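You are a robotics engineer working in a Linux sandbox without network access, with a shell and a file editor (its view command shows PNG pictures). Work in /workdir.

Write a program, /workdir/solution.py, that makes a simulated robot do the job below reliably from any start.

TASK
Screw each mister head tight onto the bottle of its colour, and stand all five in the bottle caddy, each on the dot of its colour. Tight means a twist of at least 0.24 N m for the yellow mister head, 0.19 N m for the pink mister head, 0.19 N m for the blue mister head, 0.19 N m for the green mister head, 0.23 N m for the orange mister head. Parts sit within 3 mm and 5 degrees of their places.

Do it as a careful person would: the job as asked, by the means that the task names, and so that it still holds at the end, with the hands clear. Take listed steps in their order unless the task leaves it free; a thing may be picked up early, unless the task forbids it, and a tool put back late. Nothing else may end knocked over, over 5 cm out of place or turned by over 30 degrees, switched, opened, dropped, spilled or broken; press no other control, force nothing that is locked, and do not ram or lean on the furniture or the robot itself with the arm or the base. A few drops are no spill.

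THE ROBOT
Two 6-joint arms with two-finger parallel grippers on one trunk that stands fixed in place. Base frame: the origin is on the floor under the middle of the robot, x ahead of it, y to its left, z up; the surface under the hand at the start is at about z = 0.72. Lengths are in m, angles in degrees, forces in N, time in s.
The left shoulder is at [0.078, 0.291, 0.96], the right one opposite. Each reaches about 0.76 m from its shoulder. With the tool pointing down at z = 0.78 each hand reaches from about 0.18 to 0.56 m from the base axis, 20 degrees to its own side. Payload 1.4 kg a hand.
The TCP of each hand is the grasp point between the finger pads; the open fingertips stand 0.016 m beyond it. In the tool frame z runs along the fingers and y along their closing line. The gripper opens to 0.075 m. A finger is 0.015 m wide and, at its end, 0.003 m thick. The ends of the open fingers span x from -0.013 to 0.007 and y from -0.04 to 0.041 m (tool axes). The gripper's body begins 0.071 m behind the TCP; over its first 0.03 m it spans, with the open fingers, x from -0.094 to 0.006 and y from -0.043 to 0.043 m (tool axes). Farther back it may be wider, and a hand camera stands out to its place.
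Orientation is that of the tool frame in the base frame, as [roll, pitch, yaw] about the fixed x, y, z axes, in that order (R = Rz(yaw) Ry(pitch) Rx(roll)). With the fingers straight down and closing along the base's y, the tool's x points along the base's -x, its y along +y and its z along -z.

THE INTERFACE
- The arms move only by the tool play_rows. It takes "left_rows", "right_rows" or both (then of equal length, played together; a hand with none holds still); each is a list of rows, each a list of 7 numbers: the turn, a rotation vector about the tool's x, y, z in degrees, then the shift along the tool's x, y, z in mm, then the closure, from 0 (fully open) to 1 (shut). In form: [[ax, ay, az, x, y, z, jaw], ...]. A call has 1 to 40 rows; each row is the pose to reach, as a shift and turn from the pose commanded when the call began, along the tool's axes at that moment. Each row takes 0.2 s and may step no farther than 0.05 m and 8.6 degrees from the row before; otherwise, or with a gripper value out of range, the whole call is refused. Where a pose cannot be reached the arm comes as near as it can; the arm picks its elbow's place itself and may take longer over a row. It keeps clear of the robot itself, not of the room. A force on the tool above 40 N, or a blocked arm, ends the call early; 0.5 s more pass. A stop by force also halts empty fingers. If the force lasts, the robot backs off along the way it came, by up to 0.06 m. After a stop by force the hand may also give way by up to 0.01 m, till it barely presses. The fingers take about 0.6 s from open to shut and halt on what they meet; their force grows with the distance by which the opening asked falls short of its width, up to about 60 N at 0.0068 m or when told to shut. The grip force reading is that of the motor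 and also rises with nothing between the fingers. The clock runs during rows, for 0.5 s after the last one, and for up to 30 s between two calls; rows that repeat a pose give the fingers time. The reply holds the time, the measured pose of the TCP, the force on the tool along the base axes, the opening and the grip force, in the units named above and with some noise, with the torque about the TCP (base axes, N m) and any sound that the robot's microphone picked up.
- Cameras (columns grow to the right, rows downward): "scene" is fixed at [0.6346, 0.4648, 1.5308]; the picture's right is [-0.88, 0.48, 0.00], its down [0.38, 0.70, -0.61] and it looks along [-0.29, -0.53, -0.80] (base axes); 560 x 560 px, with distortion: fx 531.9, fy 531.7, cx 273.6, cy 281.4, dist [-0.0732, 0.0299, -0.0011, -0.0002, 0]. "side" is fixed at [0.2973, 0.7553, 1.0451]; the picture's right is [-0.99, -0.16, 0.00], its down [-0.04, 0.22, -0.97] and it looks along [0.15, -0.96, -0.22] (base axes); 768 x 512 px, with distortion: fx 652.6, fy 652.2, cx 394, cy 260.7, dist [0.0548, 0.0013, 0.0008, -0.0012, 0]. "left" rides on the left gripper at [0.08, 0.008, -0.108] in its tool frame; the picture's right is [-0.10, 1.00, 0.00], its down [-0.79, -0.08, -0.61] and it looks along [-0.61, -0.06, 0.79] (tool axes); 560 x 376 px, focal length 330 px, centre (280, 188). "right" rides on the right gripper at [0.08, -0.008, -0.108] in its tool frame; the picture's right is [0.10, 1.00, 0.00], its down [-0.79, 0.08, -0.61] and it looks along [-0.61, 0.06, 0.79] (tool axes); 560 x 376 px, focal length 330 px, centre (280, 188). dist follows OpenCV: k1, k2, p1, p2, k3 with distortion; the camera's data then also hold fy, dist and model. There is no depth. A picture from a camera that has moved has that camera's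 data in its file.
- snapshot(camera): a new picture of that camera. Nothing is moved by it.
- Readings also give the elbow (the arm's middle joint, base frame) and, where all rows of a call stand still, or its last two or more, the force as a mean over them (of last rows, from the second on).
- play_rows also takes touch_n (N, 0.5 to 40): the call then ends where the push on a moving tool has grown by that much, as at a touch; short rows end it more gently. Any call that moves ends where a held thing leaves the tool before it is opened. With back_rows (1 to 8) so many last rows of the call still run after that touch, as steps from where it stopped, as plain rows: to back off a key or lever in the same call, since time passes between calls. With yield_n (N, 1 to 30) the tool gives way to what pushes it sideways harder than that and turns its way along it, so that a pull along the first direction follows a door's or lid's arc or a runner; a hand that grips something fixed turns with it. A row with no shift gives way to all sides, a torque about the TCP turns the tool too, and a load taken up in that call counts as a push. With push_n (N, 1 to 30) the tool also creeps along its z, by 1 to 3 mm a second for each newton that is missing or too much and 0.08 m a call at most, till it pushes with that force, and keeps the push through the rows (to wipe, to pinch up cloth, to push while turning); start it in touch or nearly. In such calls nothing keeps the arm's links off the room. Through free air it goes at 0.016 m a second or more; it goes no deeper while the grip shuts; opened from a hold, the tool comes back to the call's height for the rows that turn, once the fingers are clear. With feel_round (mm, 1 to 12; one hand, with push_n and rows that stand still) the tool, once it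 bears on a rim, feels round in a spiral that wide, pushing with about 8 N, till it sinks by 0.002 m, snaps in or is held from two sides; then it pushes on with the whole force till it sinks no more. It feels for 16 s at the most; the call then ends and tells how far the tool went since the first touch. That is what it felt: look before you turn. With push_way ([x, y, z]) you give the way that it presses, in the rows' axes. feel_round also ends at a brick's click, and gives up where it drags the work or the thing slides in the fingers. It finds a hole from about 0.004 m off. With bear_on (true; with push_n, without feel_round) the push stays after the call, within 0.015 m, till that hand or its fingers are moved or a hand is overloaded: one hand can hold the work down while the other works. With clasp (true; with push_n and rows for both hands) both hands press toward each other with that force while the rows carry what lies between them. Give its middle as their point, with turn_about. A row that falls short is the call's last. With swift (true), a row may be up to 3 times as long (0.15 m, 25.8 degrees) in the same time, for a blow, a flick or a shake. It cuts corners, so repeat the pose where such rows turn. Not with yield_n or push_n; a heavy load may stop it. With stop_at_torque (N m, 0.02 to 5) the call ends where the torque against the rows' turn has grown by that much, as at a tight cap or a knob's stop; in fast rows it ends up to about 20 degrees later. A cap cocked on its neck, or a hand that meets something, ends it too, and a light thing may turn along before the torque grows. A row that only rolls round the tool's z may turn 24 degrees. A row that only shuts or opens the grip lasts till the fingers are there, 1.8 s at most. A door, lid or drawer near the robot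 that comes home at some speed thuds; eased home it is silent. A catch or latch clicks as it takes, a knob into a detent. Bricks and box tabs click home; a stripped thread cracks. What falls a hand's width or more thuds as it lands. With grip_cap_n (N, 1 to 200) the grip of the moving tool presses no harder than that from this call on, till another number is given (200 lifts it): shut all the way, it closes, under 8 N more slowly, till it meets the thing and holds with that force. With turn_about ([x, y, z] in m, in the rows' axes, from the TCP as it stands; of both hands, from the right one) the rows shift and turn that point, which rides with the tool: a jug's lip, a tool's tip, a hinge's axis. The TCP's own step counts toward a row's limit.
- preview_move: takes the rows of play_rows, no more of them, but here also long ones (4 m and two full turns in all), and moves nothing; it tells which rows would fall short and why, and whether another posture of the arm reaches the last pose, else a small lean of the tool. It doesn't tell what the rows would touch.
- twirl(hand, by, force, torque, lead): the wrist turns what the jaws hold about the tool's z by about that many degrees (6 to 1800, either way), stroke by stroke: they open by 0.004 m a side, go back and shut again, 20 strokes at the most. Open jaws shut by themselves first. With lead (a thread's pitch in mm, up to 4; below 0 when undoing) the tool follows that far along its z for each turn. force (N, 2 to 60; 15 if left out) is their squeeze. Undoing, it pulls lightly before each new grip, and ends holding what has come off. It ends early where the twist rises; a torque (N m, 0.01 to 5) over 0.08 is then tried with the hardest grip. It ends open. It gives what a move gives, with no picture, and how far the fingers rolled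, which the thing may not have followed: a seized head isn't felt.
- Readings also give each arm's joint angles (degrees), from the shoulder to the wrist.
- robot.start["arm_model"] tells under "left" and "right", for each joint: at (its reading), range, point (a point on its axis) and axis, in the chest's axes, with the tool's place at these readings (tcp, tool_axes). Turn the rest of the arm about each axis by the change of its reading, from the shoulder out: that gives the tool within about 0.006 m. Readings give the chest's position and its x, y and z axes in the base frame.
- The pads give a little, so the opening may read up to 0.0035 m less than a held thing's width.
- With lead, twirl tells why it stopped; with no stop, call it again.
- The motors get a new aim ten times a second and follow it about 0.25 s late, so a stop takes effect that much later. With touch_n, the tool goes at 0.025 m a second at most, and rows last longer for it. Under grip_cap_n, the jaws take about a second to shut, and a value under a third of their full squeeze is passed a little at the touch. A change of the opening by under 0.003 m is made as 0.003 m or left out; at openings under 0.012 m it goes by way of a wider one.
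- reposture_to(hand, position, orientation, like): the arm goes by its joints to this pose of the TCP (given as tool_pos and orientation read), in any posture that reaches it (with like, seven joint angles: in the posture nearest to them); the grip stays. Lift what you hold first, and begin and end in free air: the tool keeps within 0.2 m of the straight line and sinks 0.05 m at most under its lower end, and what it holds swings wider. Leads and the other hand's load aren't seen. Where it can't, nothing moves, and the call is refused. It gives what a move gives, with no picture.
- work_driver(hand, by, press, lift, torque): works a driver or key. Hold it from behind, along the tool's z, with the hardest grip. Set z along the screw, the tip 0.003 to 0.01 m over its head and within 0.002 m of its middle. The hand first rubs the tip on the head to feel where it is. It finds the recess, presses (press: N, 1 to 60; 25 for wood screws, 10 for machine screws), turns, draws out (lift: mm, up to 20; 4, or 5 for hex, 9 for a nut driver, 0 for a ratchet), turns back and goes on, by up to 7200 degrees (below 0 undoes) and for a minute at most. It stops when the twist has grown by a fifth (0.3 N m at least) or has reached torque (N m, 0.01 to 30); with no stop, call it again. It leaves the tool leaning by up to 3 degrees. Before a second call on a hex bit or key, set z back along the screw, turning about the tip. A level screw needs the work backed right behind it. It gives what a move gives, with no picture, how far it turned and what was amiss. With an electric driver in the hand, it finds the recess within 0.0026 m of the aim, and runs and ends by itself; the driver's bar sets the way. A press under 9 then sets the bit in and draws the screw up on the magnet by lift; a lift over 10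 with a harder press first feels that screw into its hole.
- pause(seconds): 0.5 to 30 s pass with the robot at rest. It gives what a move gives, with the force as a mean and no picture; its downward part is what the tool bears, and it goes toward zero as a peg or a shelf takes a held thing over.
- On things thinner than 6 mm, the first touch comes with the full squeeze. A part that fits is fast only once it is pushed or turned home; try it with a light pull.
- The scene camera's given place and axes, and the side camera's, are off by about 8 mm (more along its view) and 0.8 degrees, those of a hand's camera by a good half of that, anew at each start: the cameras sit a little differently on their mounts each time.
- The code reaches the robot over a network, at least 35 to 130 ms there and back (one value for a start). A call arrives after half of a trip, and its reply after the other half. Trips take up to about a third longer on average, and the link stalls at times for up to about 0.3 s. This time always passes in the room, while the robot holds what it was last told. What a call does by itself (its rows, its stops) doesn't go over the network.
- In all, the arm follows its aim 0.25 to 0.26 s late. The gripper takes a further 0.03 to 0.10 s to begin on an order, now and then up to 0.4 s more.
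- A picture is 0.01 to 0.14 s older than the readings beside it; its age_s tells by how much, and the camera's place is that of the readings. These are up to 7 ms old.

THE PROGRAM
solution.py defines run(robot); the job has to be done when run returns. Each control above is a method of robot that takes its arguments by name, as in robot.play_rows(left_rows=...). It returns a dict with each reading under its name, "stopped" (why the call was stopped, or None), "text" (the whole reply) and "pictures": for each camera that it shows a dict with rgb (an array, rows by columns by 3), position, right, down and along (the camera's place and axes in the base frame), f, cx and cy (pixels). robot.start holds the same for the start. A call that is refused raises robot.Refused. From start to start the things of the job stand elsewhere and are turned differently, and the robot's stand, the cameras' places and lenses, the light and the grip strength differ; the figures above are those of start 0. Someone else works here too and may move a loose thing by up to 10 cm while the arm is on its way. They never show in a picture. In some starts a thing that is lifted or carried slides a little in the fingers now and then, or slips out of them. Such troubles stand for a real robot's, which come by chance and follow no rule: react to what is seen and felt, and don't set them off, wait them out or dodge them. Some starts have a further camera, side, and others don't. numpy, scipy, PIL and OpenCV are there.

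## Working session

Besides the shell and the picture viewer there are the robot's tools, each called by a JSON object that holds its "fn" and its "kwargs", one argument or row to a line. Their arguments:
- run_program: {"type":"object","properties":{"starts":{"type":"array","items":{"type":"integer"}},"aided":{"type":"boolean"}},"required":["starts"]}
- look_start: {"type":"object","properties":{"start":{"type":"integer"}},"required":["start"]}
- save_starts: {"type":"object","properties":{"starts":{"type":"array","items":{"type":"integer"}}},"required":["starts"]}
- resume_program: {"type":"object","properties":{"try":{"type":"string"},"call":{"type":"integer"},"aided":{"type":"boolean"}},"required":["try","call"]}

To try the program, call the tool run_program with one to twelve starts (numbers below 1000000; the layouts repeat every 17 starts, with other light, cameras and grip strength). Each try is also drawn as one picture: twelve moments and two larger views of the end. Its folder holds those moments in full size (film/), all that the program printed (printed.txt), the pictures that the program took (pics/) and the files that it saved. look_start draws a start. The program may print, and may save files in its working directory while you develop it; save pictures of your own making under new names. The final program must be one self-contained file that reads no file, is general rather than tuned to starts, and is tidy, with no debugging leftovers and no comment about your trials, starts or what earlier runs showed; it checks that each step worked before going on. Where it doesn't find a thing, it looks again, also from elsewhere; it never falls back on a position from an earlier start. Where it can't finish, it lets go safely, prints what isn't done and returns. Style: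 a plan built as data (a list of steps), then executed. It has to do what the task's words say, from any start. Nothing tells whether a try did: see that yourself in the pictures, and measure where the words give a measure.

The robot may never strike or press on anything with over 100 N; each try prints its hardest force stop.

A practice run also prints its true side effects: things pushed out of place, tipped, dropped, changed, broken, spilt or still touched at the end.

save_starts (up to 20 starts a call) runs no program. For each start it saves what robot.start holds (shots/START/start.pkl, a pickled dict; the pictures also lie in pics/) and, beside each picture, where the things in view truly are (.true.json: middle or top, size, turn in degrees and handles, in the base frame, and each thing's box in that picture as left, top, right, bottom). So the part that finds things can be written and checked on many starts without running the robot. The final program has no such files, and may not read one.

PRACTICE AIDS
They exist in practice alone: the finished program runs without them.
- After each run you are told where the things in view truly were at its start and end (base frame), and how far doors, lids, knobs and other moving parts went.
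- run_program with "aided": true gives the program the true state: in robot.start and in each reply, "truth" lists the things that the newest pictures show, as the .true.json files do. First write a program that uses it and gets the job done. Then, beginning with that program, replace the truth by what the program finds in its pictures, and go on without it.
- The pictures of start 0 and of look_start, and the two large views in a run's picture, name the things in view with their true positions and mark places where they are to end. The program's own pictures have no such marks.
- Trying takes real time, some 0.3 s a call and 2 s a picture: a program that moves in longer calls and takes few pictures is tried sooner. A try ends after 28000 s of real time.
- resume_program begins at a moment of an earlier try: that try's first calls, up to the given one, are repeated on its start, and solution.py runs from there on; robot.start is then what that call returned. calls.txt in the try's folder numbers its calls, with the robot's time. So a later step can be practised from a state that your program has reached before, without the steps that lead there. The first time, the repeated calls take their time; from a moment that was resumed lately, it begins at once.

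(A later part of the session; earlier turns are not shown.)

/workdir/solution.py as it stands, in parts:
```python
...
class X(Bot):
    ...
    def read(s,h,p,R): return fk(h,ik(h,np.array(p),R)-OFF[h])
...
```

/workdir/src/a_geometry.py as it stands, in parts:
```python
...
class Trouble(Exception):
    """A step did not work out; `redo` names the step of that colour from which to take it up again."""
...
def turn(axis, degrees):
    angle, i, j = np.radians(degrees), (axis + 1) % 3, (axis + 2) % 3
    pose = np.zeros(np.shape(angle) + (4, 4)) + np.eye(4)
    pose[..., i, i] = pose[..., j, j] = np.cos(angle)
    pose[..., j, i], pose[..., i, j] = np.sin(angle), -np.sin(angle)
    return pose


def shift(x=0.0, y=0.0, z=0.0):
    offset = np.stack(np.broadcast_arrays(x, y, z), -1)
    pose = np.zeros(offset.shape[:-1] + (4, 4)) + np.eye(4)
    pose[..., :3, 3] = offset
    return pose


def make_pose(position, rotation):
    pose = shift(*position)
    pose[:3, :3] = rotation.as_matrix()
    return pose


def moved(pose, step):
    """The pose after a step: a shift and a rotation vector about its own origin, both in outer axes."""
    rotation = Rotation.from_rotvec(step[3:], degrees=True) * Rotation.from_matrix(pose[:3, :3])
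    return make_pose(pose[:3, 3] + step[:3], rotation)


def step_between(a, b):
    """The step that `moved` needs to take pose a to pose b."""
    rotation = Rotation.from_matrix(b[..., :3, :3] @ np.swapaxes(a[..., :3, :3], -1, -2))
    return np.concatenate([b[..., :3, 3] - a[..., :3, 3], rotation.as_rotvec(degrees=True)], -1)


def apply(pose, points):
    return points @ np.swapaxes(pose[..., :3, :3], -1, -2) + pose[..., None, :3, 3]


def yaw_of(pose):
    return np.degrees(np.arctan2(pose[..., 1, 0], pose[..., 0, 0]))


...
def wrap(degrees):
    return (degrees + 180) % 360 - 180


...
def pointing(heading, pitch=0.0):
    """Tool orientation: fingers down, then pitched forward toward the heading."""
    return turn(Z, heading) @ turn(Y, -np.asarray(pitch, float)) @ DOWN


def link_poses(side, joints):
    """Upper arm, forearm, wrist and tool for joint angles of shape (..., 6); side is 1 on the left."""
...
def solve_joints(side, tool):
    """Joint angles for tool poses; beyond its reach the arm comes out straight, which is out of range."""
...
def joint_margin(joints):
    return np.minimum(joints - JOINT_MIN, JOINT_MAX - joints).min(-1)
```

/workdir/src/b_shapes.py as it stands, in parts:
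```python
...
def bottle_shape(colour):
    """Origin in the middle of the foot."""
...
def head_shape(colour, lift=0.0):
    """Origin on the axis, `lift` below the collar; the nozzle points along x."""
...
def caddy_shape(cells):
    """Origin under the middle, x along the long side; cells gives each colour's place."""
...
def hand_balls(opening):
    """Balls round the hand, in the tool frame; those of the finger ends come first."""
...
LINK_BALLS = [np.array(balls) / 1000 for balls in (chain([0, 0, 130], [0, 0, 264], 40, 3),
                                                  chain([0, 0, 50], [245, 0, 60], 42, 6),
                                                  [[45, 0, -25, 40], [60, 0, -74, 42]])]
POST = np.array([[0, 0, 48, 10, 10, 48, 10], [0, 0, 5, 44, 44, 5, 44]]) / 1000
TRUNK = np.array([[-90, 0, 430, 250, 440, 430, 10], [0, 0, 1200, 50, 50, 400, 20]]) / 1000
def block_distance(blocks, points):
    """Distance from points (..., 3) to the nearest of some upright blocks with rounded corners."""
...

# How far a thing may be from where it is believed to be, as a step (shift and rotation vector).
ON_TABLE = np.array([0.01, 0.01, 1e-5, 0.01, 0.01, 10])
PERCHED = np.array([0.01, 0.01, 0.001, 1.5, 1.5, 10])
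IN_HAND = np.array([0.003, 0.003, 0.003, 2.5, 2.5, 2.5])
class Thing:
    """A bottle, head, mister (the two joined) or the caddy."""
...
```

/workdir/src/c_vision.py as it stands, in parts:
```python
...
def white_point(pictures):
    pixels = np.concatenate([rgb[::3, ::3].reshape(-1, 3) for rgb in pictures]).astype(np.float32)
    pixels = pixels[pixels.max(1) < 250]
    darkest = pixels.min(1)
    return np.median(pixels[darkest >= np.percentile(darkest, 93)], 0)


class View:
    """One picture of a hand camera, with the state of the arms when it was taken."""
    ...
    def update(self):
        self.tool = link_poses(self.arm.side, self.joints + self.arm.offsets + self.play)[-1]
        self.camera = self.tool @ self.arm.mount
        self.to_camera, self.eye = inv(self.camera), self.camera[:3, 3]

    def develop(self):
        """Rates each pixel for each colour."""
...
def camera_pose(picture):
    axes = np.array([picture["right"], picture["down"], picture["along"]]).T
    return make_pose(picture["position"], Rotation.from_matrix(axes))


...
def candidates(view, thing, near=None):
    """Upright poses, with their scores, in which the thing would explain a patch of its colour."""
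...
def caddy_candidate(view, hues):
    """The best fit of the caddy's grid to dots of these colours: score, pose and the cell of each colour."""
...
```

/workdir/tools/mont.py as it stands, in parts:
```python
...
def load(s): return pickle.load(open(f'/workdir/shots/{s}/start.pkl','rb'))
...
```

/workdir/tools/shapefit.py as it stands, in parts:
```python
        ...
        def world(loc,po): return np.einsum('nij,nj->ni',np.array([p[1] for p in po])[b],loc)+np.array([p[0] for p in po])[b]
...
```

```bash
cd /workdir/src; cat > d_arm.py <<'EOF'
# ---------------------------------------------------------------- moving

OPEN = 0.075
ROW_SHIFT, ROW_TURN, ROWS_PER_CALL = 0.03, 7.5, 22
UP = shift(z=1.0) - np.eye(4)    # pose + h * UP is the pose raised by h


def count_rows(poses, stride):
    """How many rows of at most this stride a smooth path through the poses needs."""
    steps = step_between(poses[:-1], poses[1:])
    longest = np.maximum(norm(steps[:, :3], axis=1) / stride, norm(steps[:, 3:], axis=1) / ROW_TURN).max()
    return max(1, math.ceil(longest * len(steps)))


class Arm:
    """One arm with its hand and camera. Its poses and joint angles are true ones, not readings."""

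    def __init__(self, world, name):
        self.world, self.name, self.side = world, name, 1 if name == "left" else -1
        self.given_mount = inv(self.read_pose()) @ camera_pose(world.reply["pictures"][name])
        self.calibration, self.white = np.zeros(12), None
        self.jaw = float(np.clip(1 - self.opening / OPEN, 0, 1))
        self.load = self.grip = None    # the thing held, and the tool's pose in that thing's frame
        self.home = shift(0.25, 0.4 * self.side, 0.98) @ pointing(0)

    def reading(self, key):
        return np.array(self.world.reply[f"{self.name}_{key}"])

    def read_pose(self):
        return make_pose(self.reading("tool_pos"), Rotation.from_euler("xyz", self.reading("orientation"), True))

    @property
    def other(self):
        return self.world.right if self.side == 1 else self.world.left

    @property
    def opening(self):
        return float(self.reading("gripper_width"))

    @property
    def offsets(self):
        return self.calibration[:6]

    @property
    def mount(self):
        return moved(self.given_mount, self.calibration[6:])

    def joints(self, tool=None):
        return solve_joints(self.side, self.read_pose()) + self.offsets if tool is None \
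            else solve_joints(self.side, tool)

    def pose(self, joints=None):
        return link_poses(self.side, self.joints() if joints is None else joints)[-1]

    def margin(self, joints):
        return joint_margin(joints - self.offsets)

    def balls(self, joints, opening=None, loaded=True):
        """Balls (centre and radius) round the hand, the links and the load."""
        *links, tool = link_poses(self.side, joints)
        groups = [(tool, hand_balls(self.opening if opening is None else opening)), *zip(links, LINK_BALLS)]
        if loaded and self.load:
            groups.append((tool @ inv(self.grip), self.load.shape.balls))
        return np.concatenate([placed_balls(pose, balls) for pose, balls in groups], -2)

    def clearance(self, joints, opening=None, ignore=(), loaded=True):
        balls = self.balls(joints, opening, loaded)
        hand = balls[..., :len(hand_balls(0)), :]
        return np.minimum.reduce([self.world.room_for(balls, (*ignore, self.load)),
                                  ball_distance(balls, self.other.balls(self.other.joints())),
                                  (hand[..., 2] - hand[..., 3]).min(-1) - TABLE - 0.03])

    def play(self, poses, hold=0, **options):
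        """Leads the tool through the poses, a row each; returns why it was stopped, or None."""
        readings = self.pose(self.joints(poses) - self.offsets)
        chunks = np.array_split(readings, math.ceil(len(readings) / ROWS_PER_CALL))
        for chunk in chunks:
            steps = step_between(np.eye(4), inv(self.read_pose()) @ chunk)
            rows = np.c_[steps[:, 3:], 1000 * steps[:, :3], np.full(len(steps), self.jaw)].tolist()
            rows += rows[-1:] * hold * (chunk is chunks[-1])
            stopped = self.world.call("play_rows", **{f"{self.name}_rows": rows}, **options)
            if stopped:
                return stopped
        return None

    def follow(self, poses, hold=0, **options):
        stopped = self.play(poses, hold, **options)
        if self.load and self.opening < 0.008:
            thing = self.release()
            raise Trouble(f"{thing} slipped out of the {self.name} hand", "sort out")
        if stopped:
            raise Trouble(f"the {self.name} arm was stopped: {stopped}")

    def line(self, goal, stride=0.015, hold=0, **options):
        """A straight move; rows are `stride` apart at most."""
        if self.margin(self.joints(goal)) < -6:
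            raise Trouble(f"the {self.name} arm cannot reach that far")
        start = self.pose()
        step, count = step_between(start, goal), count_rows(np.array([start, goal]), stride)
        self.follow(np.array([moved(start, step * (i + 1) / count) for i in range(count)]), hold, **options)

    def settle(self, goal, tolerance=0.0008):
        """Takes out what sag and friction leave of a move."""
        for _ in range(3):
            error = step_between(self.pose(), goal)
            if norm(error[:3]) < tolerance and norm(error[3:]) < 1.2:
                return
            self.line(goal, 0.004)

    def turn_about(self, axis, degrees, feed=0.0, stride=ROW_TURN, **options):
        """Turns the tool about the z of the pose `axis` and moves it along that by `feed`."""
        shares = np.linspace(0, 1, math.ceil(abs(degrees) / stride) + 1)[1:]
        screw = turn(Z, degrees * shares) @ shift(z=feed * shares)
        return self.play(axis @ screw @ inv(axis) @ self.pose(), **options)

    def routes(self, goal):
        """Ways to the goal as lists of joint angles, the plainest first."""
        start, first, last = self.pose(), self.joints(), self.joints(goal)
        yield [first, last]
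        for height in (0.86, 0.9, 0.94, 0.98, 1.01):
            leave, arrive = (self.joints(pose + max(0, height - pose[2, 3]) * UP) for pose in (start, goal))
            yield from ([first, leave, last], [first, arrive, last], [first, leave, arrive, last])
        dice = np.random.default_rng(0)
        for spread in np.linspace(5, 45, 150):
            detour = dice.normal(0, spread, (2, 6))
            yield [first, first + (last - first) * 0.2 + detour[0], last + (first - last) * 0.2 + detour[1], last]

    def travel(self, goal):
        """A move through free air that keeps clear of the things, the trunk and the other arm."""
        ends = self.clearance(np.array([self.joints(), self.joints(goal)]))
        least_margin = min(1, self.margin(self.joints()), self.margin(self.joints(goal))) - 0.5
        best, best_lack = None, -0.014
        for route in self.routes(goal):
            path = np.vstack([np.linspace(a, b, 2 + int(abs(b - a).max() / 3)) for a, b in zip(route, route[1:])])
            if self.margin(path).min() < least_margin:
                continue
            walked = np.r_[0, np.cumsum(norm(np.diff(self.pose(path)[:, :3, 3], axis=0), axis=1))]
            wanted = np.minimum(0.02, np.minimum(ends[0] + 0.1 * walked, ends[1] + 0.1 * (walked[-1] - walked)))
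            lack = (self.clearance(path) - wanted).min()
            if lack > best_lack:
                best, best_lack = route, lack
            if lack > -0.001:
                break
        if best is None or self.margin(best[-1]) < -6:
            raise Trouble(f"the {self.name} arm finds no free way")
        legs = [np.linspace(a, b, 1 + count_rows(self.pose(np.linspace(a, b, 12)), ROW_SHIFT))[1:]
                for a, b in zip(best, best[1:]) if abs(b - a).max() > 0.05]
        if legs:
            self.follow(self.pose(np.vstack(legs)))

    def park(self):
        if norm(step_between(self.pose(), self.home) / ([0.02] * 3 + [8] * 3)) > 1:
            self.travel(self.home)

    def open(self, opening=OPEN):
        self.jaw = 1 - opening / OPEN
        if abs(self.opening - opening) > 0.002:
            self.world.call("play_rows", **{f"{self.name}_rows": [[0] * 6 + [self.jaw]]})

    def shut(self, force):
        self.jaw = 1.0
        self.world.call("play_rows", **{f"{self.name}_rows": [[0] * 6 + [1.0]] * 2}, grip_cap_n=force)

    def hold(self, thing):
        self.load, self.grip = thing, inv(thing.pose) @ self.pose()
        thing.holder, thing.slack = self, IN_HAND

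    def release(self):
        thing, self.load, self.grip = self.load, None, None
        thing.holder, thing.slack = None, PERCHED if thing.kind == "head" else ON_TABLE
        return thing

    def view(self):
        picture = self.world.robot.snapshot(camera=self.name)["pictures"][self.name]
        return View(self, picture, self.other)

    def watch(self, point, avoid=()):
        """Goes where the camera sees the point well, and from another side than the directions `avoid`."""
        heading, slant, distance = (a.ravel() for a in np.meshgrid(np.arange(-180, 180, 15), (22, 34, 46, 58),
                                                                  (0.22, 0.27, 0.33), indexing="ij"))
        rays = pointing(heading, slant)[:, :3, 2]
        tools = pointing(heading, slant - 22)
        tools[:, :3, 3] = point - rays * distance[:, None] - tools[:, :3, :3] @ self.mount[:3, 3]
        joints = self.joints(tools)
        rating = np.minimum(self.margin(joints) / 10, 1)
        usable = rating > 0.3
        rating[usable] = np.minimum(rating[usable], self.clearance(joints[usable]) / 0.04)
        sight = point - rays[:, None] * np.linspace(0.04, 0.2, 9)[:, None]
        sight = np.concatenate([sight, np.broadcast_to(np.linspace(0.035, 0.01, 9)[:, None], sight.shape[:2] + (1,))], -1)
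        free = ball_distance(sight, self.other.balls(self.other.joints(), loaded=False))
        rating += np.minimum(free, 0) * 20 - distance - abs(slant - 36) / 200 - 5 * (rating < 0.4)
        for direction in avoid:
            rating -= 0.5 * np.maximum(rays @ direction, 0) ** 2
        self.travel(tools[rating.argmax()])
        return rays[rating.argmax()]


EOF
python3 - <<'EOF'
s=open('b_shapes.py').read()
s=s.replace('''# How far a thing may be''','''def placed_balls(pose, balls):
    centres = apply(pose, balls[:, :3])
    return np.concatenate([centres, np.broadcast_to(balls[:, 3:], centres.shape[:-1] + (1,))], -1)


def ball_distance(balls, others):
    """The least gap between sets of balls (..., n, 4) and one other set (m, 4)."""
    a, b = balls[..., :3], others[:, :3]
    squares = (a**2).sum(-1)[..., None] + (b**2).sum(-1) - 2 * a @ b.T
    return (np.sqrt(np.maximum(squares, 0)) - balls[..., 3:] - others[:, 3]).min((-1, -2))


# How far a thing may be''')
open('b_shapes.py','w').write(s)
EOF
cat > e_world.py <<'EOF'
# ---------------------------------------------------------------- knowing where things are

# Tool poses (x, y, z, heading, pitch, roll) that cover the table and turn every joint far enough to calibrate it.
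SCAN = {"left": [(0.27, 0.34, 0.98, -110, -10, 5), (0.35, 0.21, 0.98, -65, 5, 15), (0.32, -0.01, 1.03, -135, -25, 30),
                 (0.40, -0.05, 0.97, -85, 30, -10), (0.30, -0.04, 1.00, 50, -10, -5),
                 (0.38, 0.05, 0.99, 50, -25, -25), (0.43, 0.18, 0.95, 90, 10, -5), (0.36, 0.18, 0.98, 0, 15, 0)],
        "right": [(0.28, -0.19, 0.96, -30, -15, 15), (0.38, -0.14, 0.95, -10, 35, -30), (0.31, 0.03, 0.96, 5, 10, 30),
                  (0.44, -0.09, 0.95, 50, 5, -15), (0.39, 0.00, 0.99, 110, 5, -15), (0.45, -0.07, 0.96, 120, 5, -10),
                  (0.30, -0.18, 0.96, 100, -25, -30)]}
UNEXPLORED = np.array([[0.55, 0, 0.79, 0.4, 0.6, 0.08, 0.01]])


class World:
    """The robot, its latest readings and what is known of the things on the table."""

    def __init__(self, robot):
        self.robot, self.reply = robot, robot.start
        self.left, self.right = Arm(self, "left"), Arm(self, "right")
        self.arms = (self.left, self.right)
        self.things, self.cells = {}, {}
        self.fixed_blocks = np.vstack([TRUNK, UNEXPLORED])

    @property
    def caddy(self):
        return self.things["caddy", None]

    def add(self, thing):
        self.things[thing.kind, thing.colour] = thing
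        return thing

    def call(self, control, **arguments):
        """Runs a control, keeps its readings and returns why it was stopped, or None."""
        try:
            self.reply = getattr(self.robot, control)(**arguments)
        except self.robot.Refused as refusal:
            raise Trouble(f"a move was refused: {refusal}") from refusal
        for arm in self.arms:
            if arm.load:
                arm.load.pose = arm.pose() @ inv(arm.grip)
        return self.reply["stopped"]

    def room_for(self, balls, ignore=()):
        """The least gap between sets of balls (..., n, 4) and whatever stands still."""
        centres = balls[..., :3]
        distance = block_distance(self.fixed_blocks, centres)
        for thing in self.things.values():
            if thing not in ignore and not thing.holder:
                local = apply(inv(thing.pose), centres)
                near = norm(local, axis=-1) < 0.22
                distance[near] = np.minimum(distance[near], block_distance(thing.shape.blocks, local[near]))
        return (distance - balls[..., 3]).min(-1)

    def scan(self, arm, offset=(0, 0, 0)):
        views = []
        arm.other.park()
        arm.open()
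        for *position, heading, pitch, roll in SCAN[arm.name]:
            pose = shift(*np.add(position, offset)) @ pointing(heading, pitch) @ turn(X, -roll)
            if arm.margin(arm.joints(pose)) > 3:
                arm.travel(pose)
                views.append(arm.view())
        return views

    def survey(self):
        """Finds all things and calibrates both arms and their cameras."""
        views = []
        for offset in ((0, 0, 0), (0.05, 0, -0.01), (-0.04, 0, 0.02)):
            for arm in self.arms:
                views += self.scan(arm, offset)
                arm.white = white_point([view.rgb for view in views if view.arm is arm])
            for view in views:
                view.develop()
            self.discover(views)
            seen = fit(views, list(self.things.values()), (60, 24, 8), calibrate=True)
            self.things = {key: thing for key, thing in self.things.items() if thing in seen}
            if len(seen) == 2 * len(TIGHT) + 1:
                break
        if ("caddy", None) not in self.things:
            raise Trouble("the caddy was not found")
        posts = [POST + [*thing.xy, TABLE, 0, 0, 0, 0] for thing in self.things.values() if thing.kind == "head"]
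        self.fixed_blocks = np.vstack([TRUNK, *posts])
        return views

    def discover(self, views):
        """Adds each missing thing where most of the views agree on it."""
        if ("caddy", None) not in self.things:
            score, pose, cells = max((caddy_candidate(view, list(TIGHT)) for view in views), key=lambda c: c[0])
            if score > MATCHED:
                self.cells = cells
                self.add(Thing("caddy", None, caddy_shape(cells), pose))
        for colour in TIGHT:
            for thing in (Thing("bottle", colour, bottle_shape(colour), None),
                          Thing("head", colour, head_shape(colour), None, PERCHED)):
                if (thing.kind, colour) in self.things:
                    continue
                found = [c for view in views for c in candidates(view, thing) if c[0] > MATCHED]
                if found:
                    scores, poses = (np.array(column) for column in zip(*found))
                    agree = norm(poses[:, None, :2, 3] - poses[:, :2, 3], axis=2) < 0.04
                    agree &= abs(wrap(yaw_of(poses)[:, None] - yaw_of(poses))) < 40
                    thing.pose = poses[(agree @ (scores - 0.45) ** 2 + 0.1 * scores).argmax()]
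                    self.add(thing)

    def look(self, *arms):
        """Takes a picture with each arm and brings the things in them up to date; returns those seen."""
        views = [arm.view() for arm in arms]
        for view in views:
            view.develop()
        things = list(self.things.values())
        seen = fit(views, things, (28, 8))
        believed = {thing: thing.pose for thing in things if thing not in seen and not thing.holder}
        if [thing for thing in believed if self.find_again(views, thing)]:
            seen = fit(views, things, (14, 6))
            for thing in set(believed) - seen:
                thing.pose = believed[thing]
        for arm in self.arms:
            if arm.load in seen:
                arm.grip = inv(arm.load.pose) @ arm.pose()
        return seen

    def find_again(self, views, thing):
        """Searches the views for a thing that is not where it was, and moves it there if it is found."""
        if thing.kind == "caddy":
            return False
        found = [c for view in views for c in candidates(view, thing, near=thing.xy)]
        score, pose = max(found, key=lambda c: c[0], default=(0, None))
        if score > 0.62:
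            thing.pose = pose
        return score > 0.62


EOF
cat > /workdir/tools/wrap.py <<'EOF'


import pickle as _pk, builtins as _bi, threading as _th, os as _os, traceback as _tb, time as _tm
def print(*a):
    with open('out.txt','a') as f: _bi.print(*a,file=f)
class _Rec:
    def __init__(s,robot): s.robot=robot;s.start=robot.start;s.Refused=robot.Refused;s.n=0;s.f=open('rec.pkl','wb');_pk.dump(robot.start,s.f);s.truth={t['name']:t for t in robot.start.get('truth') or []}
    def __getattr__(s,name):
        def f(**k):
            r=getattr(s.robot,name)(**k);s.n+=1;_pk.dump((name,k,r),s.f);s.f.flush()
            s.truth.update({t['name']:t for t in r.get('truth') or []})
            if r.get('stopped'): print('   ',s.n,'stopped:',r['stopped'][:110])
            return r
        return f
_run=run
def run(robot):
    global REC
    t=_th.Timer(1500,lambda:_os._exit(3));t.daemon=True;t.start()
    REC=_Rec(robot);t0=_tm.time()
    try: _run(REC)
    except Exception: print(_tb.format_exc());raise
    finally: print('calls',REC.n,'real',round(_tm.time()-t0),'cpu',round(_tm.process_time()));t.cancel()
EOF
cat > /workdir/tools/fake2.py <<'EOF'
import os
os.environ['OMP_NUM_THREADS']=os.environ['OPENBLAS_NUM_THREADS']='1'
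import sys,pickle,importlib.util,numpy as np
from scipy.spatial.transform import Rotation as Rot
class Fake:
    class Refused(Exception): pass
    def __init__(s,k):
        s.start=pickle.load(open(f'/workdir/shots/{k}/start.pkl','rb'));s.r=dict(s.start);s.n=0
    def play_rows(s,**k):
        s.r=dict(s.r);s.n+=1
        for h in('left','right'):
            if h+'_rows' in k:
                rows=np.array(k[h+'_rows'],float);assert len(rows)<=40
                Rs=Rot.from_rotvec(np.vstack([[0,0,0],rows[:,:3]]),degrees=True);assert np.degrees((Rs[:-1].inv()*Rs[1:]).magnitude()).max()<8.6
                assert np.linalg.norm(np.diff(np.vstack([[0,0,0],rows[:,3:6]]),axis=0),axis=1).max()<50
                w=rows[-1];R=Rot.from_euler('xyz',s.r[h+'_orientation'],degrees=True)
                s.r[h+'_tool_pos']=list(np.array(s.r[h+'_tool_pos'])+R.apply(w[3:6])/1000);s.r[h+'_orientation']=list((R*Rot.from_rotvec(np.radians(w[:3]))).as_euler('xyz',degrees=True))
                print(h,len(rows),np.round(s.r[h+'_tool_pos'],3))
        return s.r
    def snapshot(s,camera): s.n+=1;return dict(stopped=None,pictures={camera:s.start['pictures'][camera]})
if __name__=='__main__':
    os.makedirs('/tmp/fk',exist_ok=True);os.chdir('/tmp/fk')
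    sp=importlib.util.spec_from_file_location('solution','/workdir/solution.py');m=importlib.util.module_from_spec(sp);sp.loader.exec_module(m)
    f=Fake(int(sys.argv[1]));m.run(f);print('calls',f.n)
EOF
cd /workdir; cat > e9.py <<'EOF'
def run(robot):
    w=World(robot)
    for arm in w.arms: w.scan(arm)
EOF
cat src/[a-e]_*.py e9.py tools/wrap.py > solution.py; for k in 0 4; do timeout 100 python3 tools/fake2.py $k | tr '\n' ';'; done
```

```text
right 3 [ 0.25 -0.4   0.98];left 15 [0.27 0.34 0.98];left 7 [0.35 0.21 0.98];left 11 [ 0.32 -0.01  1.03];left 12 [ 0.4  -0.05  0.97];left 19 [ 0.3  -0.04  1.  ];left 5 [0.38 0.05 0.99];left 8 [0.43 0.18 0.95];left 12 [0.36 0.18 0.98];left 10 [0.25 0.4  0.98];right 8 [ 0.28 -0.19  0.96];right 10 [ 0.38 -0.14  0.95];right 11 [0.31 0.03 0.96];right 9 [ 0.44 -0.09  0.95];right 9 [0.39 0.   0.99];right 4 [ 0.45 -0.07  0.96];right 7 [ 0.3  -0.18  0.96];calls 32;right 11 [ 0.25 -0.4   0.98];left 15 [0.27 0.34 0.98];left 7 [0.35 0.21 0.98];left 11 [ 0.32 -0.01  1.03];left 12 [ 0.4  -0.05  0.97];left 19 [ 0.3  -0.04  1.  ];left 5 [0.38 0.05 0.99];left 8 [0.43 0.18 0.95];left 12 [0.36 0.18 0.98];left 10 [0.25 0.4  0.98];right 8 [ 0.28 -0.19  0.96];right 10 [ 0.38 -0.14  0.95];right 11 [0.31 0.03 0.96];right 9 [ 0.44 -0.09  0.95];right 9 [0.39 0.   0.99];right 4 [ 0.45 -0.07  0.96];right 7 [ 0.3  -0.18  0.96];calls 32;
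```

{"fn": "run_program", "kwargs": {
  "starts": [103,104,105,106,107,108,109,110,111,112],
  "aided": true
}}

```text
start 103: the program ran to its end; ended at 44 s after 32 calls; force stops 0; side effects: none; picture: runs/012_start103/film.png
truly, at the start (base frame, m): bottle caddy middle [0.438, 0.045, 0.74], turned -89.0 degrees; yellow mister bottle middle [0.342, 0.258, 0.766], turned -99.0 degrees; pink mister bottle middle [0.57, 0.211, 0.766], turned -99.0 degrees; blue mister bottle middle [0.263, 0.213, 0.766], turned -67.0 degrees; green mister bottle middle [0.487, 0.258, 0.766], turned -99.0 degrees; orange mister bottle middle [0.414, 0.208, 0.766], turned -81.0 degrees; yellow mister head middle [0.487, -0.189, 0.794], turned -79.0 degrees; pink mister head middle [0.354, -0.168, 0.794], turned 101.0 degrees; blue mister head middle [0.519, -0.135, 0.794], turned 101.0 degrees; green mister head middle [0.404, -0.205, 0.794], turned -79.0 degrees; orange mister head middle [0.437, -0.151, 0.794], turned 101.0 degrees; battery pack middle [0.418, 0.407, 0.736], turned -90.0 degrees; battery cover middle [0.414, 0.498, 0.727], turned -90.0 degrees; blue arcade button middle [0.483, 0.445, 0.734], turned -90.0 degrees; red arcade button middle [0.483, 0.509, 0.734], turned -90.0 degrees; screen cloth middle [0.501, -0.467, 0.741], its own corners [[0.494, -0.351, 0.721], [0.483, -0.453, 0.721], [0.431, -0.604, 0.721], [0.548, -0.413, 0.747]], 26% lying open
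truly, at the end (base frame, m): bottle caddy middle [0.438, 0.045, 0.74], turned -89.0 degrees; yellow mister bottle middle [0.342, 0.258, 0.766], turned -99.0 degrees; pink mister bottle middle [0.57, 0.211, 0.766], turned -99.0 degrees; blue mister bottle middle [0.263, 0.213, 0.766], turned -67.0 degrees; green mister bottle middle [0.487, 0.258, 0.766], turned -99.0 degrees; orange mister bottle middle [0.414, 0.208, 0.766], turned -81.0 degrees; yellow mister head middle [0.487, -0.189, 0.794], turned -79.0 degrees; pink mister head middle [0.354, -0.168, 0.794], turned 101.0 degrees; blue mister head middle [0.519, -0.135, 0.794], turned 101.0 degrees; green mister head middle [0.404, -0.205, 0.794], turned -79.0 degrees; orange mister head middle [0.437, -0.151, 0.794], turned 101.0 degrees; drip stand middle [0.441, -0.174, 0.768], turned -79.0 degrees; battery pack middle [0.418, 0.407, 0.736], turned -90.0 degrees; battery cover middle [0.414, 0.498, 0.727], turned -90.0 degrees; blue arcade button middle [0.483, 0.445, 0.734], turned -90.0 degrees; red arcade button middle [0.483, 0.509, 0.734], turned -90.0 degrees

start 104: the program ran to its end; ended at 46 s after 32 calls; force stops 0; side effects: none; picture: runs/012_start104/film.png
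truly, at the start (base frame, m): bottle caddy middle [0.381, 0.044, 0.74], turned -99.0 degrees; yellow mister bottle middle [0.342, 0.258, 0.766], turned -99.0 degrees; pink mister bottle middle [0.574, 0.098, 0.766], turned -96.0 degrees; blue mister bottle middle [0.257, 0.232, 0.766], turned -72.0 degrees; green mister bottle middle [0.548, 0.183, 0.766], turned -69.0 degrees; orange mister bottle middle [0.413, 0.207, 0.766], turned -90.0 degrees; yellow mister head middle [0.495, -0.178, 0.794], turned -80.0 degrees; pink mister head middle [0.363, -0.153, 0.794], turned 100.0 degrees; blue mister head middle [0.528, -0.125, 0.794], turned 100.0 degrees; green mister head middle [0.412, -0.192, 0.794], turned -80.0 degrees; orange mister head middle [0.446, -0.139, 0.794], turned 100.0 degrees; drip stand middle [0.449, -0.162, 0.768], turned -80.0 degrees; screen cloth middle [0.501, -0.467, 0.741], its own corners [[0.494, -0.351, 0.721], [0.483, -0.453, 0.721], [0.431, -0.604, 0.721], [0.548, -0.413, 0.747]], 26% lying open; battery pack middle [0.418, 0.407, 0.736], turned -90.0 degrees; white arcade button middle [0.513, 0.385, 0.734], turned -90.0 degrees; orange cap middle [0.653, -0.375, 0.737], turned -90.0 degrees
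truly, at the end (base frame, m): bottle caddy middle [0.381, 0.044, 0.74], turned -99.0 degrees; yellow mister bottle middle [0.342, 0.258, 0.766], turned -99.0 degrees; pink mister bottle middle [0.574, 0.098, 0.766], turned -96.0 degrees; blue mister bottle middle [0.257, 0.232, 0.766], turned -72.0 degrees; green mister bottle middle [0.548, 0.183, 0.766], turned -69.0 degrees; orange mister bottle middle [0.413, 0.207, 0.766], turned -90.0 degrees; yellow mister head middle [0.495, -0.178, 0.794], turned -80.0 degrees; pink mister head middle [0.363, -0.153, 0.794], turned 100.0 degrees; blue mister head middle [0.528, -0.125, 0.794], turned 100.0 degrees; green mister head middle [0.412, -0.192, 0.794], turned -80.0 degrees; orange mister head middle [0.446, -0.139, 0.794], turned 100.0 degrees; drip stand middle [0.449, -0.162, 0.768], turned -80.0 degrees; battery pack middle [0.418, 0.407, 0.736], turned -90.0 degrees; battery cover middle [0.414, 0.498, 0.727], turned -90.0 degrees; blue arcade button middle [0.483, 0.445, 0.734], turned -90.0 degrees; white arcade button middle [0.513, 0.385, 0.734], turned -90.0 degrees

start 105: the program ran to its end; ended at 44 s after 32 calls; force stops 0; side effects: none; picture: runs/012_start105/film.png
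truly, at the start (base frame, m): bottle caddy middle [0.39, 0.032, 0.74], turned -68.0 degrees; yellow mister bottle middle [0.342, 0.258, 0.766], turned -99.0 degrees; pink mister bottle middle [0.574, 0.24, 0.766], turned -67.0 degrees; blue mister bottle middle [0.258, 0.233, 0.766], turned -89.0 degrees; green mister bottle middle [0.487, 0.258, 0.766], turned -99.0 degrees; orange mister bottle middle [0.414, 0.208, 0.766], turned -81.0 degrees; yellow mister head middle [0.521, -0.203, 0.794], turned -94.0 degrees; pink mister head middle [0.398, -0.148, 0.794], turned 86.0 degrees; blue mister head middle [0.566, -0.159, 0.794], turned 86.0 degrees; green mister head middle [0.437, -0.197, 0.794], turned -94.0 degrees; orange mister head middle [0.482, -0.153, 0.794], turned 86.0 degrees; battery pack middle [0.418, 0.407, 0.736], turned -90.0 degrees; battery cover middle [0.414, 0.498, 0.727], turned -90.0 degrees; screen cloth middle [0.501, -0.467, 0.741], its own corners [[0.494, -0.351, 0.721], [0.483, -0.453, 0.721], [0.431, -0.604, 0.721], [0.548, -0.413, 0.747]], 26% lying open; blue arcade button middle [0.483, 0.445, 0.734], turned -90.0 degrees; red arcade button middle [0.483, 0.509, 0.734], turned -90.0 degrees
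truly, at the end (base frame, m): bottle caddy middle [0.39, 0.032, 0.74], turned -68.0 degrees; yellow mister bottle middle [0.342, 0.258, 0.766], turned -99.0 degrees; pink mister bottle middle [0.574, 0.24, 0.766], turned -67.0 degrees; blue mister bottle middle [0.258, 0.233, 0.766], turned -89.0 degrees; green mister bottle middle [0.487, 0.258, 0.766], turned -99.0 degrees; orange mister bottle middle [0.414, 0.208, 0.766], turned -81.0 degrees; yellow mister head middle [0.521, -0.203, 0.794], turned -94.0 degrees; pink mister head middle [0.398, -0.148, 0.794], turned 86.0 degrees; blue mister head middle [0.566, -0.159, 0.794], turned 86.0 degrees; green mister head middle [0.437, -0.197, 0.794], turned -94.0 degrees; orange mister head middle [0.482, -0.153, 0.794], turned 86.0 degrees; drip stand middle [0.481, -0.177, 0.768], turned -94.0 degrees; battery pack middle [0.418, 0.407, 0.736], turned -90.0 degrees; battery cover middle [0.414, 0.498, 0.727], turned -90.0 degrees; blue arcade button middle [0.483, 0.445, 0.734], turned -90.0 degrees; red arcade button middle [0.483, 0.509, 0.734], turned -90.0 degrees

start 106: the program ran to its end; ended at 46 s after 32 calls; force stops 0; side effects: none; picture: runs/012_start106/film.png
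truly, at the start (base frame, m): bottle caddy middle [0.395, 0.04, 0.74], turned -98.0 degrees; yellow mister bottle middle [0.342, 0.258, 0.766], turned -99.0 degrees; pink mister bottle middle [0.561, 0.144, 0.766], turned -100.0 degrees; blue mister bottle middle [0.263, 0.247, 0.766], turned -75.0 degrees; green mister bottle middle [0.494, 0.237, 0.766], turned -117.0 degrees; orange mister bottle middle [0.414, 0.208, 0.766], turned -81.0 degrees; yellow mister head middle [0.407, -0.195, 0.794], turned -97.0 degrees; pink mister head middle [0.288, -0.133, 0.794], turned 83.0 degrees; blue mister head middle [0.455, -0.154, 0.794], turned 83.0 degrees; green mister head middle [0.324, -0.184, 0.794], turned -97.0 degrees; orange mister head middle [0.371, -0.143, 0.794], turned 83.0 degrees; drip stand middle [0.368, -0.167, 0.768], turned -97.0 degrees; battery pack middle [0.418, 0.407, 0.736], turned -90.0 degrees; white arcade button middle [0.513, 0.385, 0.734], turned -90.0 degrees; mister leaflet middle [0.722, 0.02, 0.853], turned -86.0 degrees
truly, at the end (base frame, m): bottle caddy middle [0.395, 0.04, 0.74], turned -98.0 degrees; yellow mister bottle middle [0.342, 0.258, 0.766], turned -99.0 degrees; pink mister bottle middle [0.561, 0.144, 0.766], turned -100.0 degrees; blue mister bottle middle [0.263, 0.247, 0.766], turned -75.0 degrees; green mister bottle middle [0.494, 0.237, 0.766], turned -117.0 degrees; orange mister bottle middle [0.414, 0.208, 0.766], turned -81.0 degrees; yellow mister head middle [0.407, -0.195, 0.794], turned -97.0 degrees; pink mister head middle [0.288, -0.133, 0.794], turned 83.0 degrees; blue mister head middle [0.455, -0.154, 0.794], turned 83.0 degrees; green mister head middle [0.324, -0.184, 0.794], turned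 -97.0 degrees; orange mister head middle [0.371, -0.143, 0.794], turned 83.0 degrees; drip stand middle [0.368, -0.167, 0.768], turned -97.0 degrees; battery pack middle [0.418, 0.407, 0.736], turned -90.0 degrees; battery cover middle [0.414, 0.498, 0.727], turned -90.0 degrees; blue arcade button middle [0.483, 0.445, 0.734], turned -90.0 degrees; red arcade button middle [0.483, 0.509, 0.734], turned -90.0 degrees

start 107: the program ran to its end; ended at 44 s after 32 calls; force stops 0; side effects: none; picture: runs/012_start107/film.png
truly, at the start (base frame, m): bottle caddy middle [0.375, 0.046, 0.74], turned -92.0 degrees; yellow mister bottle middle [0.34, 0.253, 0.766], turned -94.0 degrees; pink mister bottle middle [0.525, 0.153, 0.766], turned -87.0 degrees; blue mister bottle middle [0.26, 0.233, 0.766], turned -71.0 degrees; green mister bottle middle [0.508, 0.259, 0.766], turned -113.0 degrees; orange mister bottle middle [0.413, 0.235, 0.766], turned -86.0 degrees; yellow mister head middle [0.529, -0.17, 0.794], turned -87.0 degrees; pink mister head middle [0.4, -0.13, 0.794], turned 93.0 degrees; blue mister head middle [0.568, -0.121, 0.794], turned 93.0 degrees; green mister head middle [0.445, -0.175, 0.794], turned -87.0 degrees; orange mister head middle [0.484, -0.126, 0.794], turned 93.0 degrees; battery cover middle [0.414, 0.498, 0.727], turned -90.0 degrees; battery pack middle [0.418, 0.407, 0.736], turned -90.0 degrees; screen cloth middle [0.501, -0.467, 0.741], its own corners [[0.494, -0.351, 0.721], [0.483, -0.453, 0.721], [0.431, -0.604, 0.721], [0.548, -0.413, 0.747]], 26% lying open; blue arcade button middle [0.483, 0.445, 0.734], turned -90.0 degrees; red arcade button middle [0.483, 0.509, 0.734], turned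 -90.0 degrees
truly, at the end (base frame, m): bottle caddy middle [0.375, 0.046, 0.74], turned -92.0 degrees; yellow mister bottle middle [0.34, 0.253, 0.766], turned -94.0 degrees; pink mister bottle middle [0.525, 0.153, 0.766], turned -87.0 degrees; blue mister bottle middle [0.26, 0.233, 0.766], turned -71.0 degrees; green mister bottle middle [0.508, 0.259, 0.766], turned -113.0 degrees; orange mister bottle middle [0.413, 0.235, 0.766], turned -86.0 degrees; yellow mister head middle [0.529, -0.17, 0.794], turned -87.0 degrees; pink mister head middle [0.4, -0.13, 0.794], turned 93.0 degrees; blue mister head middle [0.568, -0.121, 0.794], turned 93.0 degrees; green mister head middle [0.445, -0.175, 0.794], turned -87.0 degrees; orange mister head middle [0.484, -0.126, 0.794], turned 93.0 degrees; battery pack middle [0.418, 0.407, 0.736], turned -90.0 degrees; drip stand middle [0.485, -0.149, 0.768], turned -87.0 degrees; battery cover middle [0.414, 0.498, 0.727], turned -90.0 degrees; blue arcade button middle [0.483, 0.445, 0.734], turned -90.0 degrees; red arcade button middle [0.483, 0.509, 0.734], turned -90.0 degrees

start 108: the program ran to its end; ended at 43 s after 32 calls; force stops 0; side effects: none; picture: runs/012_start108/film.png
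truly, at the start (base frame, m): bottle caddy middle [0.479, 0.045, 0.74], turned -94.0 degrees; yellow mister bottle middle [0.442, 0.233, 0.766], turned -87.0 degrees; pink mister bottle middle [0.657, 0.097, 0.766], turned -101.0 degrees; blue mister bottle middle [0.354, 0.24, 0.766], turned -89.0 degrees; green mister bottle middle [0.591, 0.269, 0.766], turned -92.0 degrees; orange mister bottle middle [0.515, 0.204, 0.766], turned -91.0 degrees; yellow mister head middle [0.484, -0.168, 0.794], turned -86.0 degrees; pink mister head middle [0.355, -0.13, 0.794], turned 94.0 degrees; blue mister head middle [0.523, -0.119, 0.794], turned 94.0 degrees; green mister head middle [0.4, -0.174, 0.794], turned -86.0 degrees; orange mister head middle [0.439, -0.124, 0.794], turned 94.0 degrees; battery cover middle [0.514, 0.498, 0.727], turned -90.0 degrees; battery pack middle [0.518, 0.407, 0.736], turned -90.0 degrees; blue arcade button middle [0.583, 0.445, 0.734], turned -90.0 degrees; red arcade button middle [0.583, 0.509, 0.734], turned -90.0 degrees; screen cloth middle [0.601, -0.467, 0.741], its own corners [[0.594, -0.351, 0.721], [0.583, -0.453, 0.721], [0.531, -0.604, 0.721], [0.648, -0.413, 0.747]], 26% lying open
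truly, at the end (base frame, m): bottle caddy middle [0.479, 0.045, 0.74], turned -94.0 degrees; yellow mister bottle middle [0.442, 0.233, 0.766], turned -87.0 degrees; pink mister bottle middle [0.657, 0.097, 0.766], turned -101.0 degrees; blue mister bottle middle [0.354, 0.24, 0.766], turned -89.0 degrees; green mister bottle middle [0.591, 0.269, 0.766], turned -92.0 degrees; orange mister bottle middle [0.515, 0.204, 0.766], turned -91.0 degrees; yellow mister head middle [0.484, -0.168, 0.794], turned -86.0 degrees; pink mister head middle [0.355, -0.13, 0.794], turned 94.0 degrees; blue mister head middle [0.523, -0.119, 0.794], turned 94.0 degrees; green mister head middle [0.4, -0.174, 0.794], turned -86.0 degrees; orange mister head middle [0.439, -0.124, 0.794], turned 94.0 degrees; drip stand middle [0.44, -0.148, 0.768], turned -86.0 degrees; battery pack middle [0.518, 0.407, 0.736], turned -90.0 degrees; battery cover middle [0.514, 0.498, 0.727], turned -90.0 degrees; blue arcade button middle [0.583, 0.445, 0.734], turned -90.0 degrees; red arcade button middle [0.583, 0.509, 0.734], turned -90.0 degrees

start 109: the program ran to its end; ended at 43 s after 32 calls; force stops 0; side effects: none; picture: runs/012_start109/film.png
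truly, at the start (base frame, m): bottle caddy middle [0.403, 0.051, 0.74], turned -88.0 degrees; yellow mister bottle middle [0.342, 0.258, 0.766], turned -99.0 degrees; pink mister bottle middle [0.596, 0.111, 0.766], turned -114.0 degrees; blue mister bottle middle [0.264, 0.208, 0.766], turned -104.0 degrees; green mister bottle middle [0.502, 0.209, 0.766], turned -78.0 degrees; orange mister bottle middle [0.414, 0.208, 0.766], turned -81.0 degrees; yellow mister head middle [0.455, -0.181, 0.794], turned -81.0 degrees; pink mister head middle [0.323, -0.154, 0.794], turned 99.0 degrees; blue mister head middle [0.489, -0.129, 0.794], turned 99.0 degrees; green mister head middle [0.372, -0.194, 0.794], turned -81.0 degrees; orange mister head middle [0.406, -0.141, 0.794], turned 99.0 degrees; battery pack middle [0.418, 0.407, 0.736], turned -90.0 degrees; battery cover middle [0.414, 0.498, 0.727], turned -90.0 degrees; screen cloth middle [0.501, -0.467, 0.741], its own corners [[0.494, -0.351, 0.721], [0.483, -0.453, 0.721], [0.431, -0.604, 0.721], [0.548, -0.413, 0.747]], 26% lying open; blue arcade button middle [0.483, 0.445, 0.734], turned -90.0 degrees; red arcade button middle [0.483, 0.509, 0.734], turned -90.0 degrees
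truly, at the end (base frame, m): bottle caddy middle [0.403, 0.051, 0.74], turned -88.0 degrees; yellow mister bottle middle [0.342, 0.258, 0.766], turned -99.0 degrees; pink mister bottle middle [0.596, 0.111, 0.766], turned -114.0 degrees; blue mister bottle middle [0.264, 0.208, 0.766], turned -104.0 degrees; green mister bottle middle [0.502, 0.209, 0.766], turned -78.0 degrees; orange mister bottle middle [0.414, 0.208, 0.766], turned -81.0 degrees; yellow mister head middle [0.455, -0.181, 0.794], turned -81.0 degrees; pink mister head middle [0.323, -0.154, 0.794], turned 99.0 degrees; blue mister head middle [0.489, -0.129, 0.794], turned 99.0 degrees; green mister head middle [0.372, -0.194, 0.794], turned -81.0 degrees; orange mister head middle [0.406, -0.141, 0.794], turned 99.0 degrees; drip stand middle [0.41, -0.164, 0.768], turned -81.0 degrees; battery pack middle [0.418, 0.407, 0.736], turned -90.0 degrees; battery cover middle [0.414, 0.498, 0.727], turned -90.0 degrees; blue arcade button middle [0.483, 0.445, 0.734], turned -90.0 degrees; red arcade button middle [0.483, 0.509, 0.734], turned -90.0 degrees

start 110: the program ran to its end; ended at 44 s after 32 calls; force stops 0; side effects: none; picture: runs/012_start110/film.png
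truly, at the start (base frame, m): bottle caddy middle [0.389, 0.04, 0.74], turned -87.0 degrees; yellow mister bottle middle [0.342, 0.258, 0.766], turned -99.0 degrees; pink mister bottle middle [0.524, 0.118, 0.766], turned -87.0 degrees; blue mister bottle middle [0.26, 0.233, 0.766], turned -71.0 degrees; green mister bottle middle [0.507, 0.232, 0.766], turned -115.0 degrees; orange mister bottle middle [0.422, 0.225, 0.766], turned -92.0 degrees; yellow mister head middle [0.505, -0.178, 0.794], turned -91.0 degrees; pink mister head middle [0.38, -0.128, 0.794], turned 89.0 degrees; blue mister head middle [0.548, -0.132, 0.794], turned 89.0 degrees; green mister head middle [0.421, -0.176, 0.794], turned -91.0 degrees; orange mister head middle [0.464, -0.13, 0.794], turned 89.0 degrees; battery pack middle [0.418, 0.407, 0.736], turned -90.0 degrees; battery cover middle [0.414, 0.498, 0.727], turned -90.0 degrees; blue arcade button middle [0.483, 0.445, 0.734], turned -90.0 degrees; red arcade button middle [0.483, 0.509, 0.734], turned -90.0 degrees; screen cloth middle [0.501, -0.467, 0.741], its own corners [[0.494, -0.351, 0.721], [0.483, -0.453, 0.721], [0.431, -0.604, 0.721], [0.548, -0.413, 0.747]], 26% lying open
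truly, at the end (base frame, m): bottle caddy middle [0.389, 0.04, 0.74], turned -87.0 degrees; yellow mister bottle middle [0.342, 0.258, 0.766], turned -99.0 degrees; pink mister bottle middle [0.524, 0.118, 0.766], turned -87.0 degrees; blue mister bottle middle [0.26, 0.233, 0.766], turned -71.0 degrees; green mister bottle middle [0.507, 0.232, 0.766], turned -115.0 degrees; orange mister bottle middle [0.422, 0.225, 0.766], turned -92.0 degrees; yellow mister head middle [0.505, -0.178, 0.794], turned -91.0 degrees; pink mister head middle [0.38, -0.128, 0.794], turned 89.0 degrees; blue mister head middle [0.548, -0.132, 0.794], turned 89.0 degrees; green mister head middle [0.421, -0.176, 0.794], turned -91.0 degrees; orange mister head middle [0.464, -0.13, 0.794], turned 89.0 degrees; drip stand middle [0.464, -0.154, 0.768], turned -91.0 degrees; battery pack middle [0.418, 0.407, 0.736], turned -90.0 degrees; battery cover middle [0.414, 0.498, 0.727], turned -90.0 degrees; blue arcade button middle [0.483, 0.445, 0.734], turned -90.0 degrees; red arcade button middle [0.483, 0.509, 0.734], turned -90.0 degrees

start 111: the program ran to its end; ended at 44 s after 32 calls; force stops 0; side effects: none; picture: runs/012_start111/film.png
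truly, at the start (base frame, m): bottle caddy middle [0.407, 0.036, 0.74], turned -79.0 degrees; yellow mister bottle middle [0.343, 0.239, 0.766], turned -95.0 degrees; pink mister bottle middle [0.567, 0.146, 0.766], turned -79.0 degrees; blue mister bottle middle [0.257, 0.222, 0.766], turned -77.0 degrees; green mister bottle middle [0.573, 0.235, 0.766], turned -107.0 degrees; orange mister bottle middle [0.427, 0.243, 0.766], turned -96.0 degrees; yellow mister head middle [0.426, -0.182, 0.794], turned -86.0 degrees; pink mister head middle [0.297, -0.143, 0.794], turned 94.0 degrees; blue mister head middle [0.465, -0.132, 0.794], turned 94.0 degrees; green mister head middle [0.342, -0.187, 0.794], turned -86.0 degrees; orange mister head middle [0.381, -0.138, 0.794], turned 94.0 degrees; battery pack middle [0.418, 0.407, 0.736], turned -90.0 degrees; battery cover middle [0.414, 0.498, 0.727], turned -90.0 degrees; blue arcade button middle [0.483, 0.445, 0.734], turned -90.0 degrees; red arcade button middle [0.483, 0.509, 0.734], turned -90.0 degrees; screen cloth middle [0.501, -0.467, 0.741], its own corners [[0.494, -0.351, 0.721], [0.483, -0.453, 0.721], [0.431, -0.604, 0.721], [0.548, -0.413, 0.747]], 26% lying open
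truly, at the end (base frame, m): bottle caddy middle [0.407, 0.036, 0.74], turned -79.0 degrees; yellow mister bottle middle [0.343, 0.239, 0.766], turned -95.0 degrees; pink mister bottle middle [0.567, 0.146, 0.766], turned -79.0 degrees; blue mister bottle middle [0.257, 0.222, 0.766], turned -77.0 degrees; green mister bottle middle [0.573, 0.235, 0.766], turned -107.0 degrees; orange mister bottle middle [0.427, 0.243, 0.766], turned -96.0 degrees; yellow mister head middle [0.426, -0.182, 0.794], turned -86.0 degrees; pink mister head middle [0.297, -0.143, 0.794], turned 94.0 degrees; blue mister head middle [0.465, -0.132, 0.794], turned 94.0 degrees; green mister head middle [0.342, -0.187, 0.794], turned -86.0 degrees; orange mister head middle [0.381, -0.138, 0.794], turned 94.0 degrees; drip stand middle [0.383, -0.161, 0.768], turned -86.0 degrees; battery pack middle [0.418, 0.407, 0.736], turned -90.0 degrees; battery cover middle [0.414, 0.498, 0.727], turned -90.0 degrees; blue arcade button middle [0.483, 0.445, 0.734], turned -90.0 degrees; red arcade button middle [0.483, 0.509, 0.734], turned -90.0 degrees

start 112: the program ran to its end; ended at 44 s after 32 calls; force stops 0; side effects: none; picture: runs/012_start112/film.png
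truly, at the start (base frame, m): bottle caddy middle [0.39, 0.041, 0.74], turned -79.0 degrees; yellow mister bottle middle [0.342, 0.258, 0.766], turned -99.0 degrees; pink mister bottle middle [0.559, 0.175, 0.766], turned -117.0 degrees; blue mister bottle middle [0.263, 0.212, 0.766], turned -107.0 degrees; green mister bottle middle [0.524, 0.26, 0.766], turned -94.0 degrees; orange mister bottle middle [0.443, 0.221, 0.766], turned -104.0 degrees; yellow mister head middle [0.531, -0.194, 0.794], turned -95.0 degrees; pink mister head middle [0.409, -0.136, 0.794], turned 85.0 degrees; blue mister head middle [0.577, -0.151, 0.794], turned 85.0 degrees; green mister head middle [0.447, -0.187, 0.794], turned -95.0 degrees; orange mister head middle [0.493, -0.144, 0.794], turned 85.0 degrees; battery cover middle [0.414, 0.498, 0.727], turned -90.0 degrees; battery pack middle [0.418, 0.407, 0.736], turned -90.0 degrees; blue arcade button middle [0.483, 0.445, 0.734], turned -90.0 degrees; red arcade button middle [0.483, 0.509, 0.734], turned -90.0 degrees; screen cloth middle [0.501, -0.467, 0.741], its own corners [[0.494, -0.351, 0.721], [0.483, -0.453, 0.721], [0.431, -0.604, 0.721], [0.548, -0.413, 0.747]], 26% lying open
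truly, at the end (base frame, m): bottle caddy middle [0.39, 0.041, 0.74], turned -79.0 degrees; yellow mister bottle middle [0.342, 0.258, 0.766], turned -99.0 degrees; pink mister bottle middle [0.559, 0.175, 0.766], turned -117.0 degrees; blue mister bottle middle [0.263, 0.212, 0.766], turned -107.0 degrees; green mister bottle middle [0.524, 0.26, 0.766], turned -94.0 degrees; orange mister bottle middle [0.443, 0.221, 0.766], turned -104.0 degrees; yellow mister head middle [0.531, -0.194, 0.794], turned -95.0 degrees; pink mister head middle [0.409, -0.136, 0.794], turned 85.0 degrees; blue mister head middle [0.577, -0.151, 0.794], turned 85.0 degrees; green mister head middle [0.447, -0.187, 0.794], turned -95.0 degrees; orange mister head middle [0.493, -0.144, 0.794], turned 85.0 degrees; battery pack middle [0.418, 0.407, 0.736], turned -90.0 degrees; drip stand middle [0.491, -0.167, 0.768], turned -95.0 degrees; battery cover middle [0.414, 0.498, 0.727], turned -90.0 degrees; blue arcade button middle [0.483, 0.445, 0.734], turned -90.0 degrees; red arcade button middle [0.483, 0.509, 0.734], turned -90.0 degrees
```

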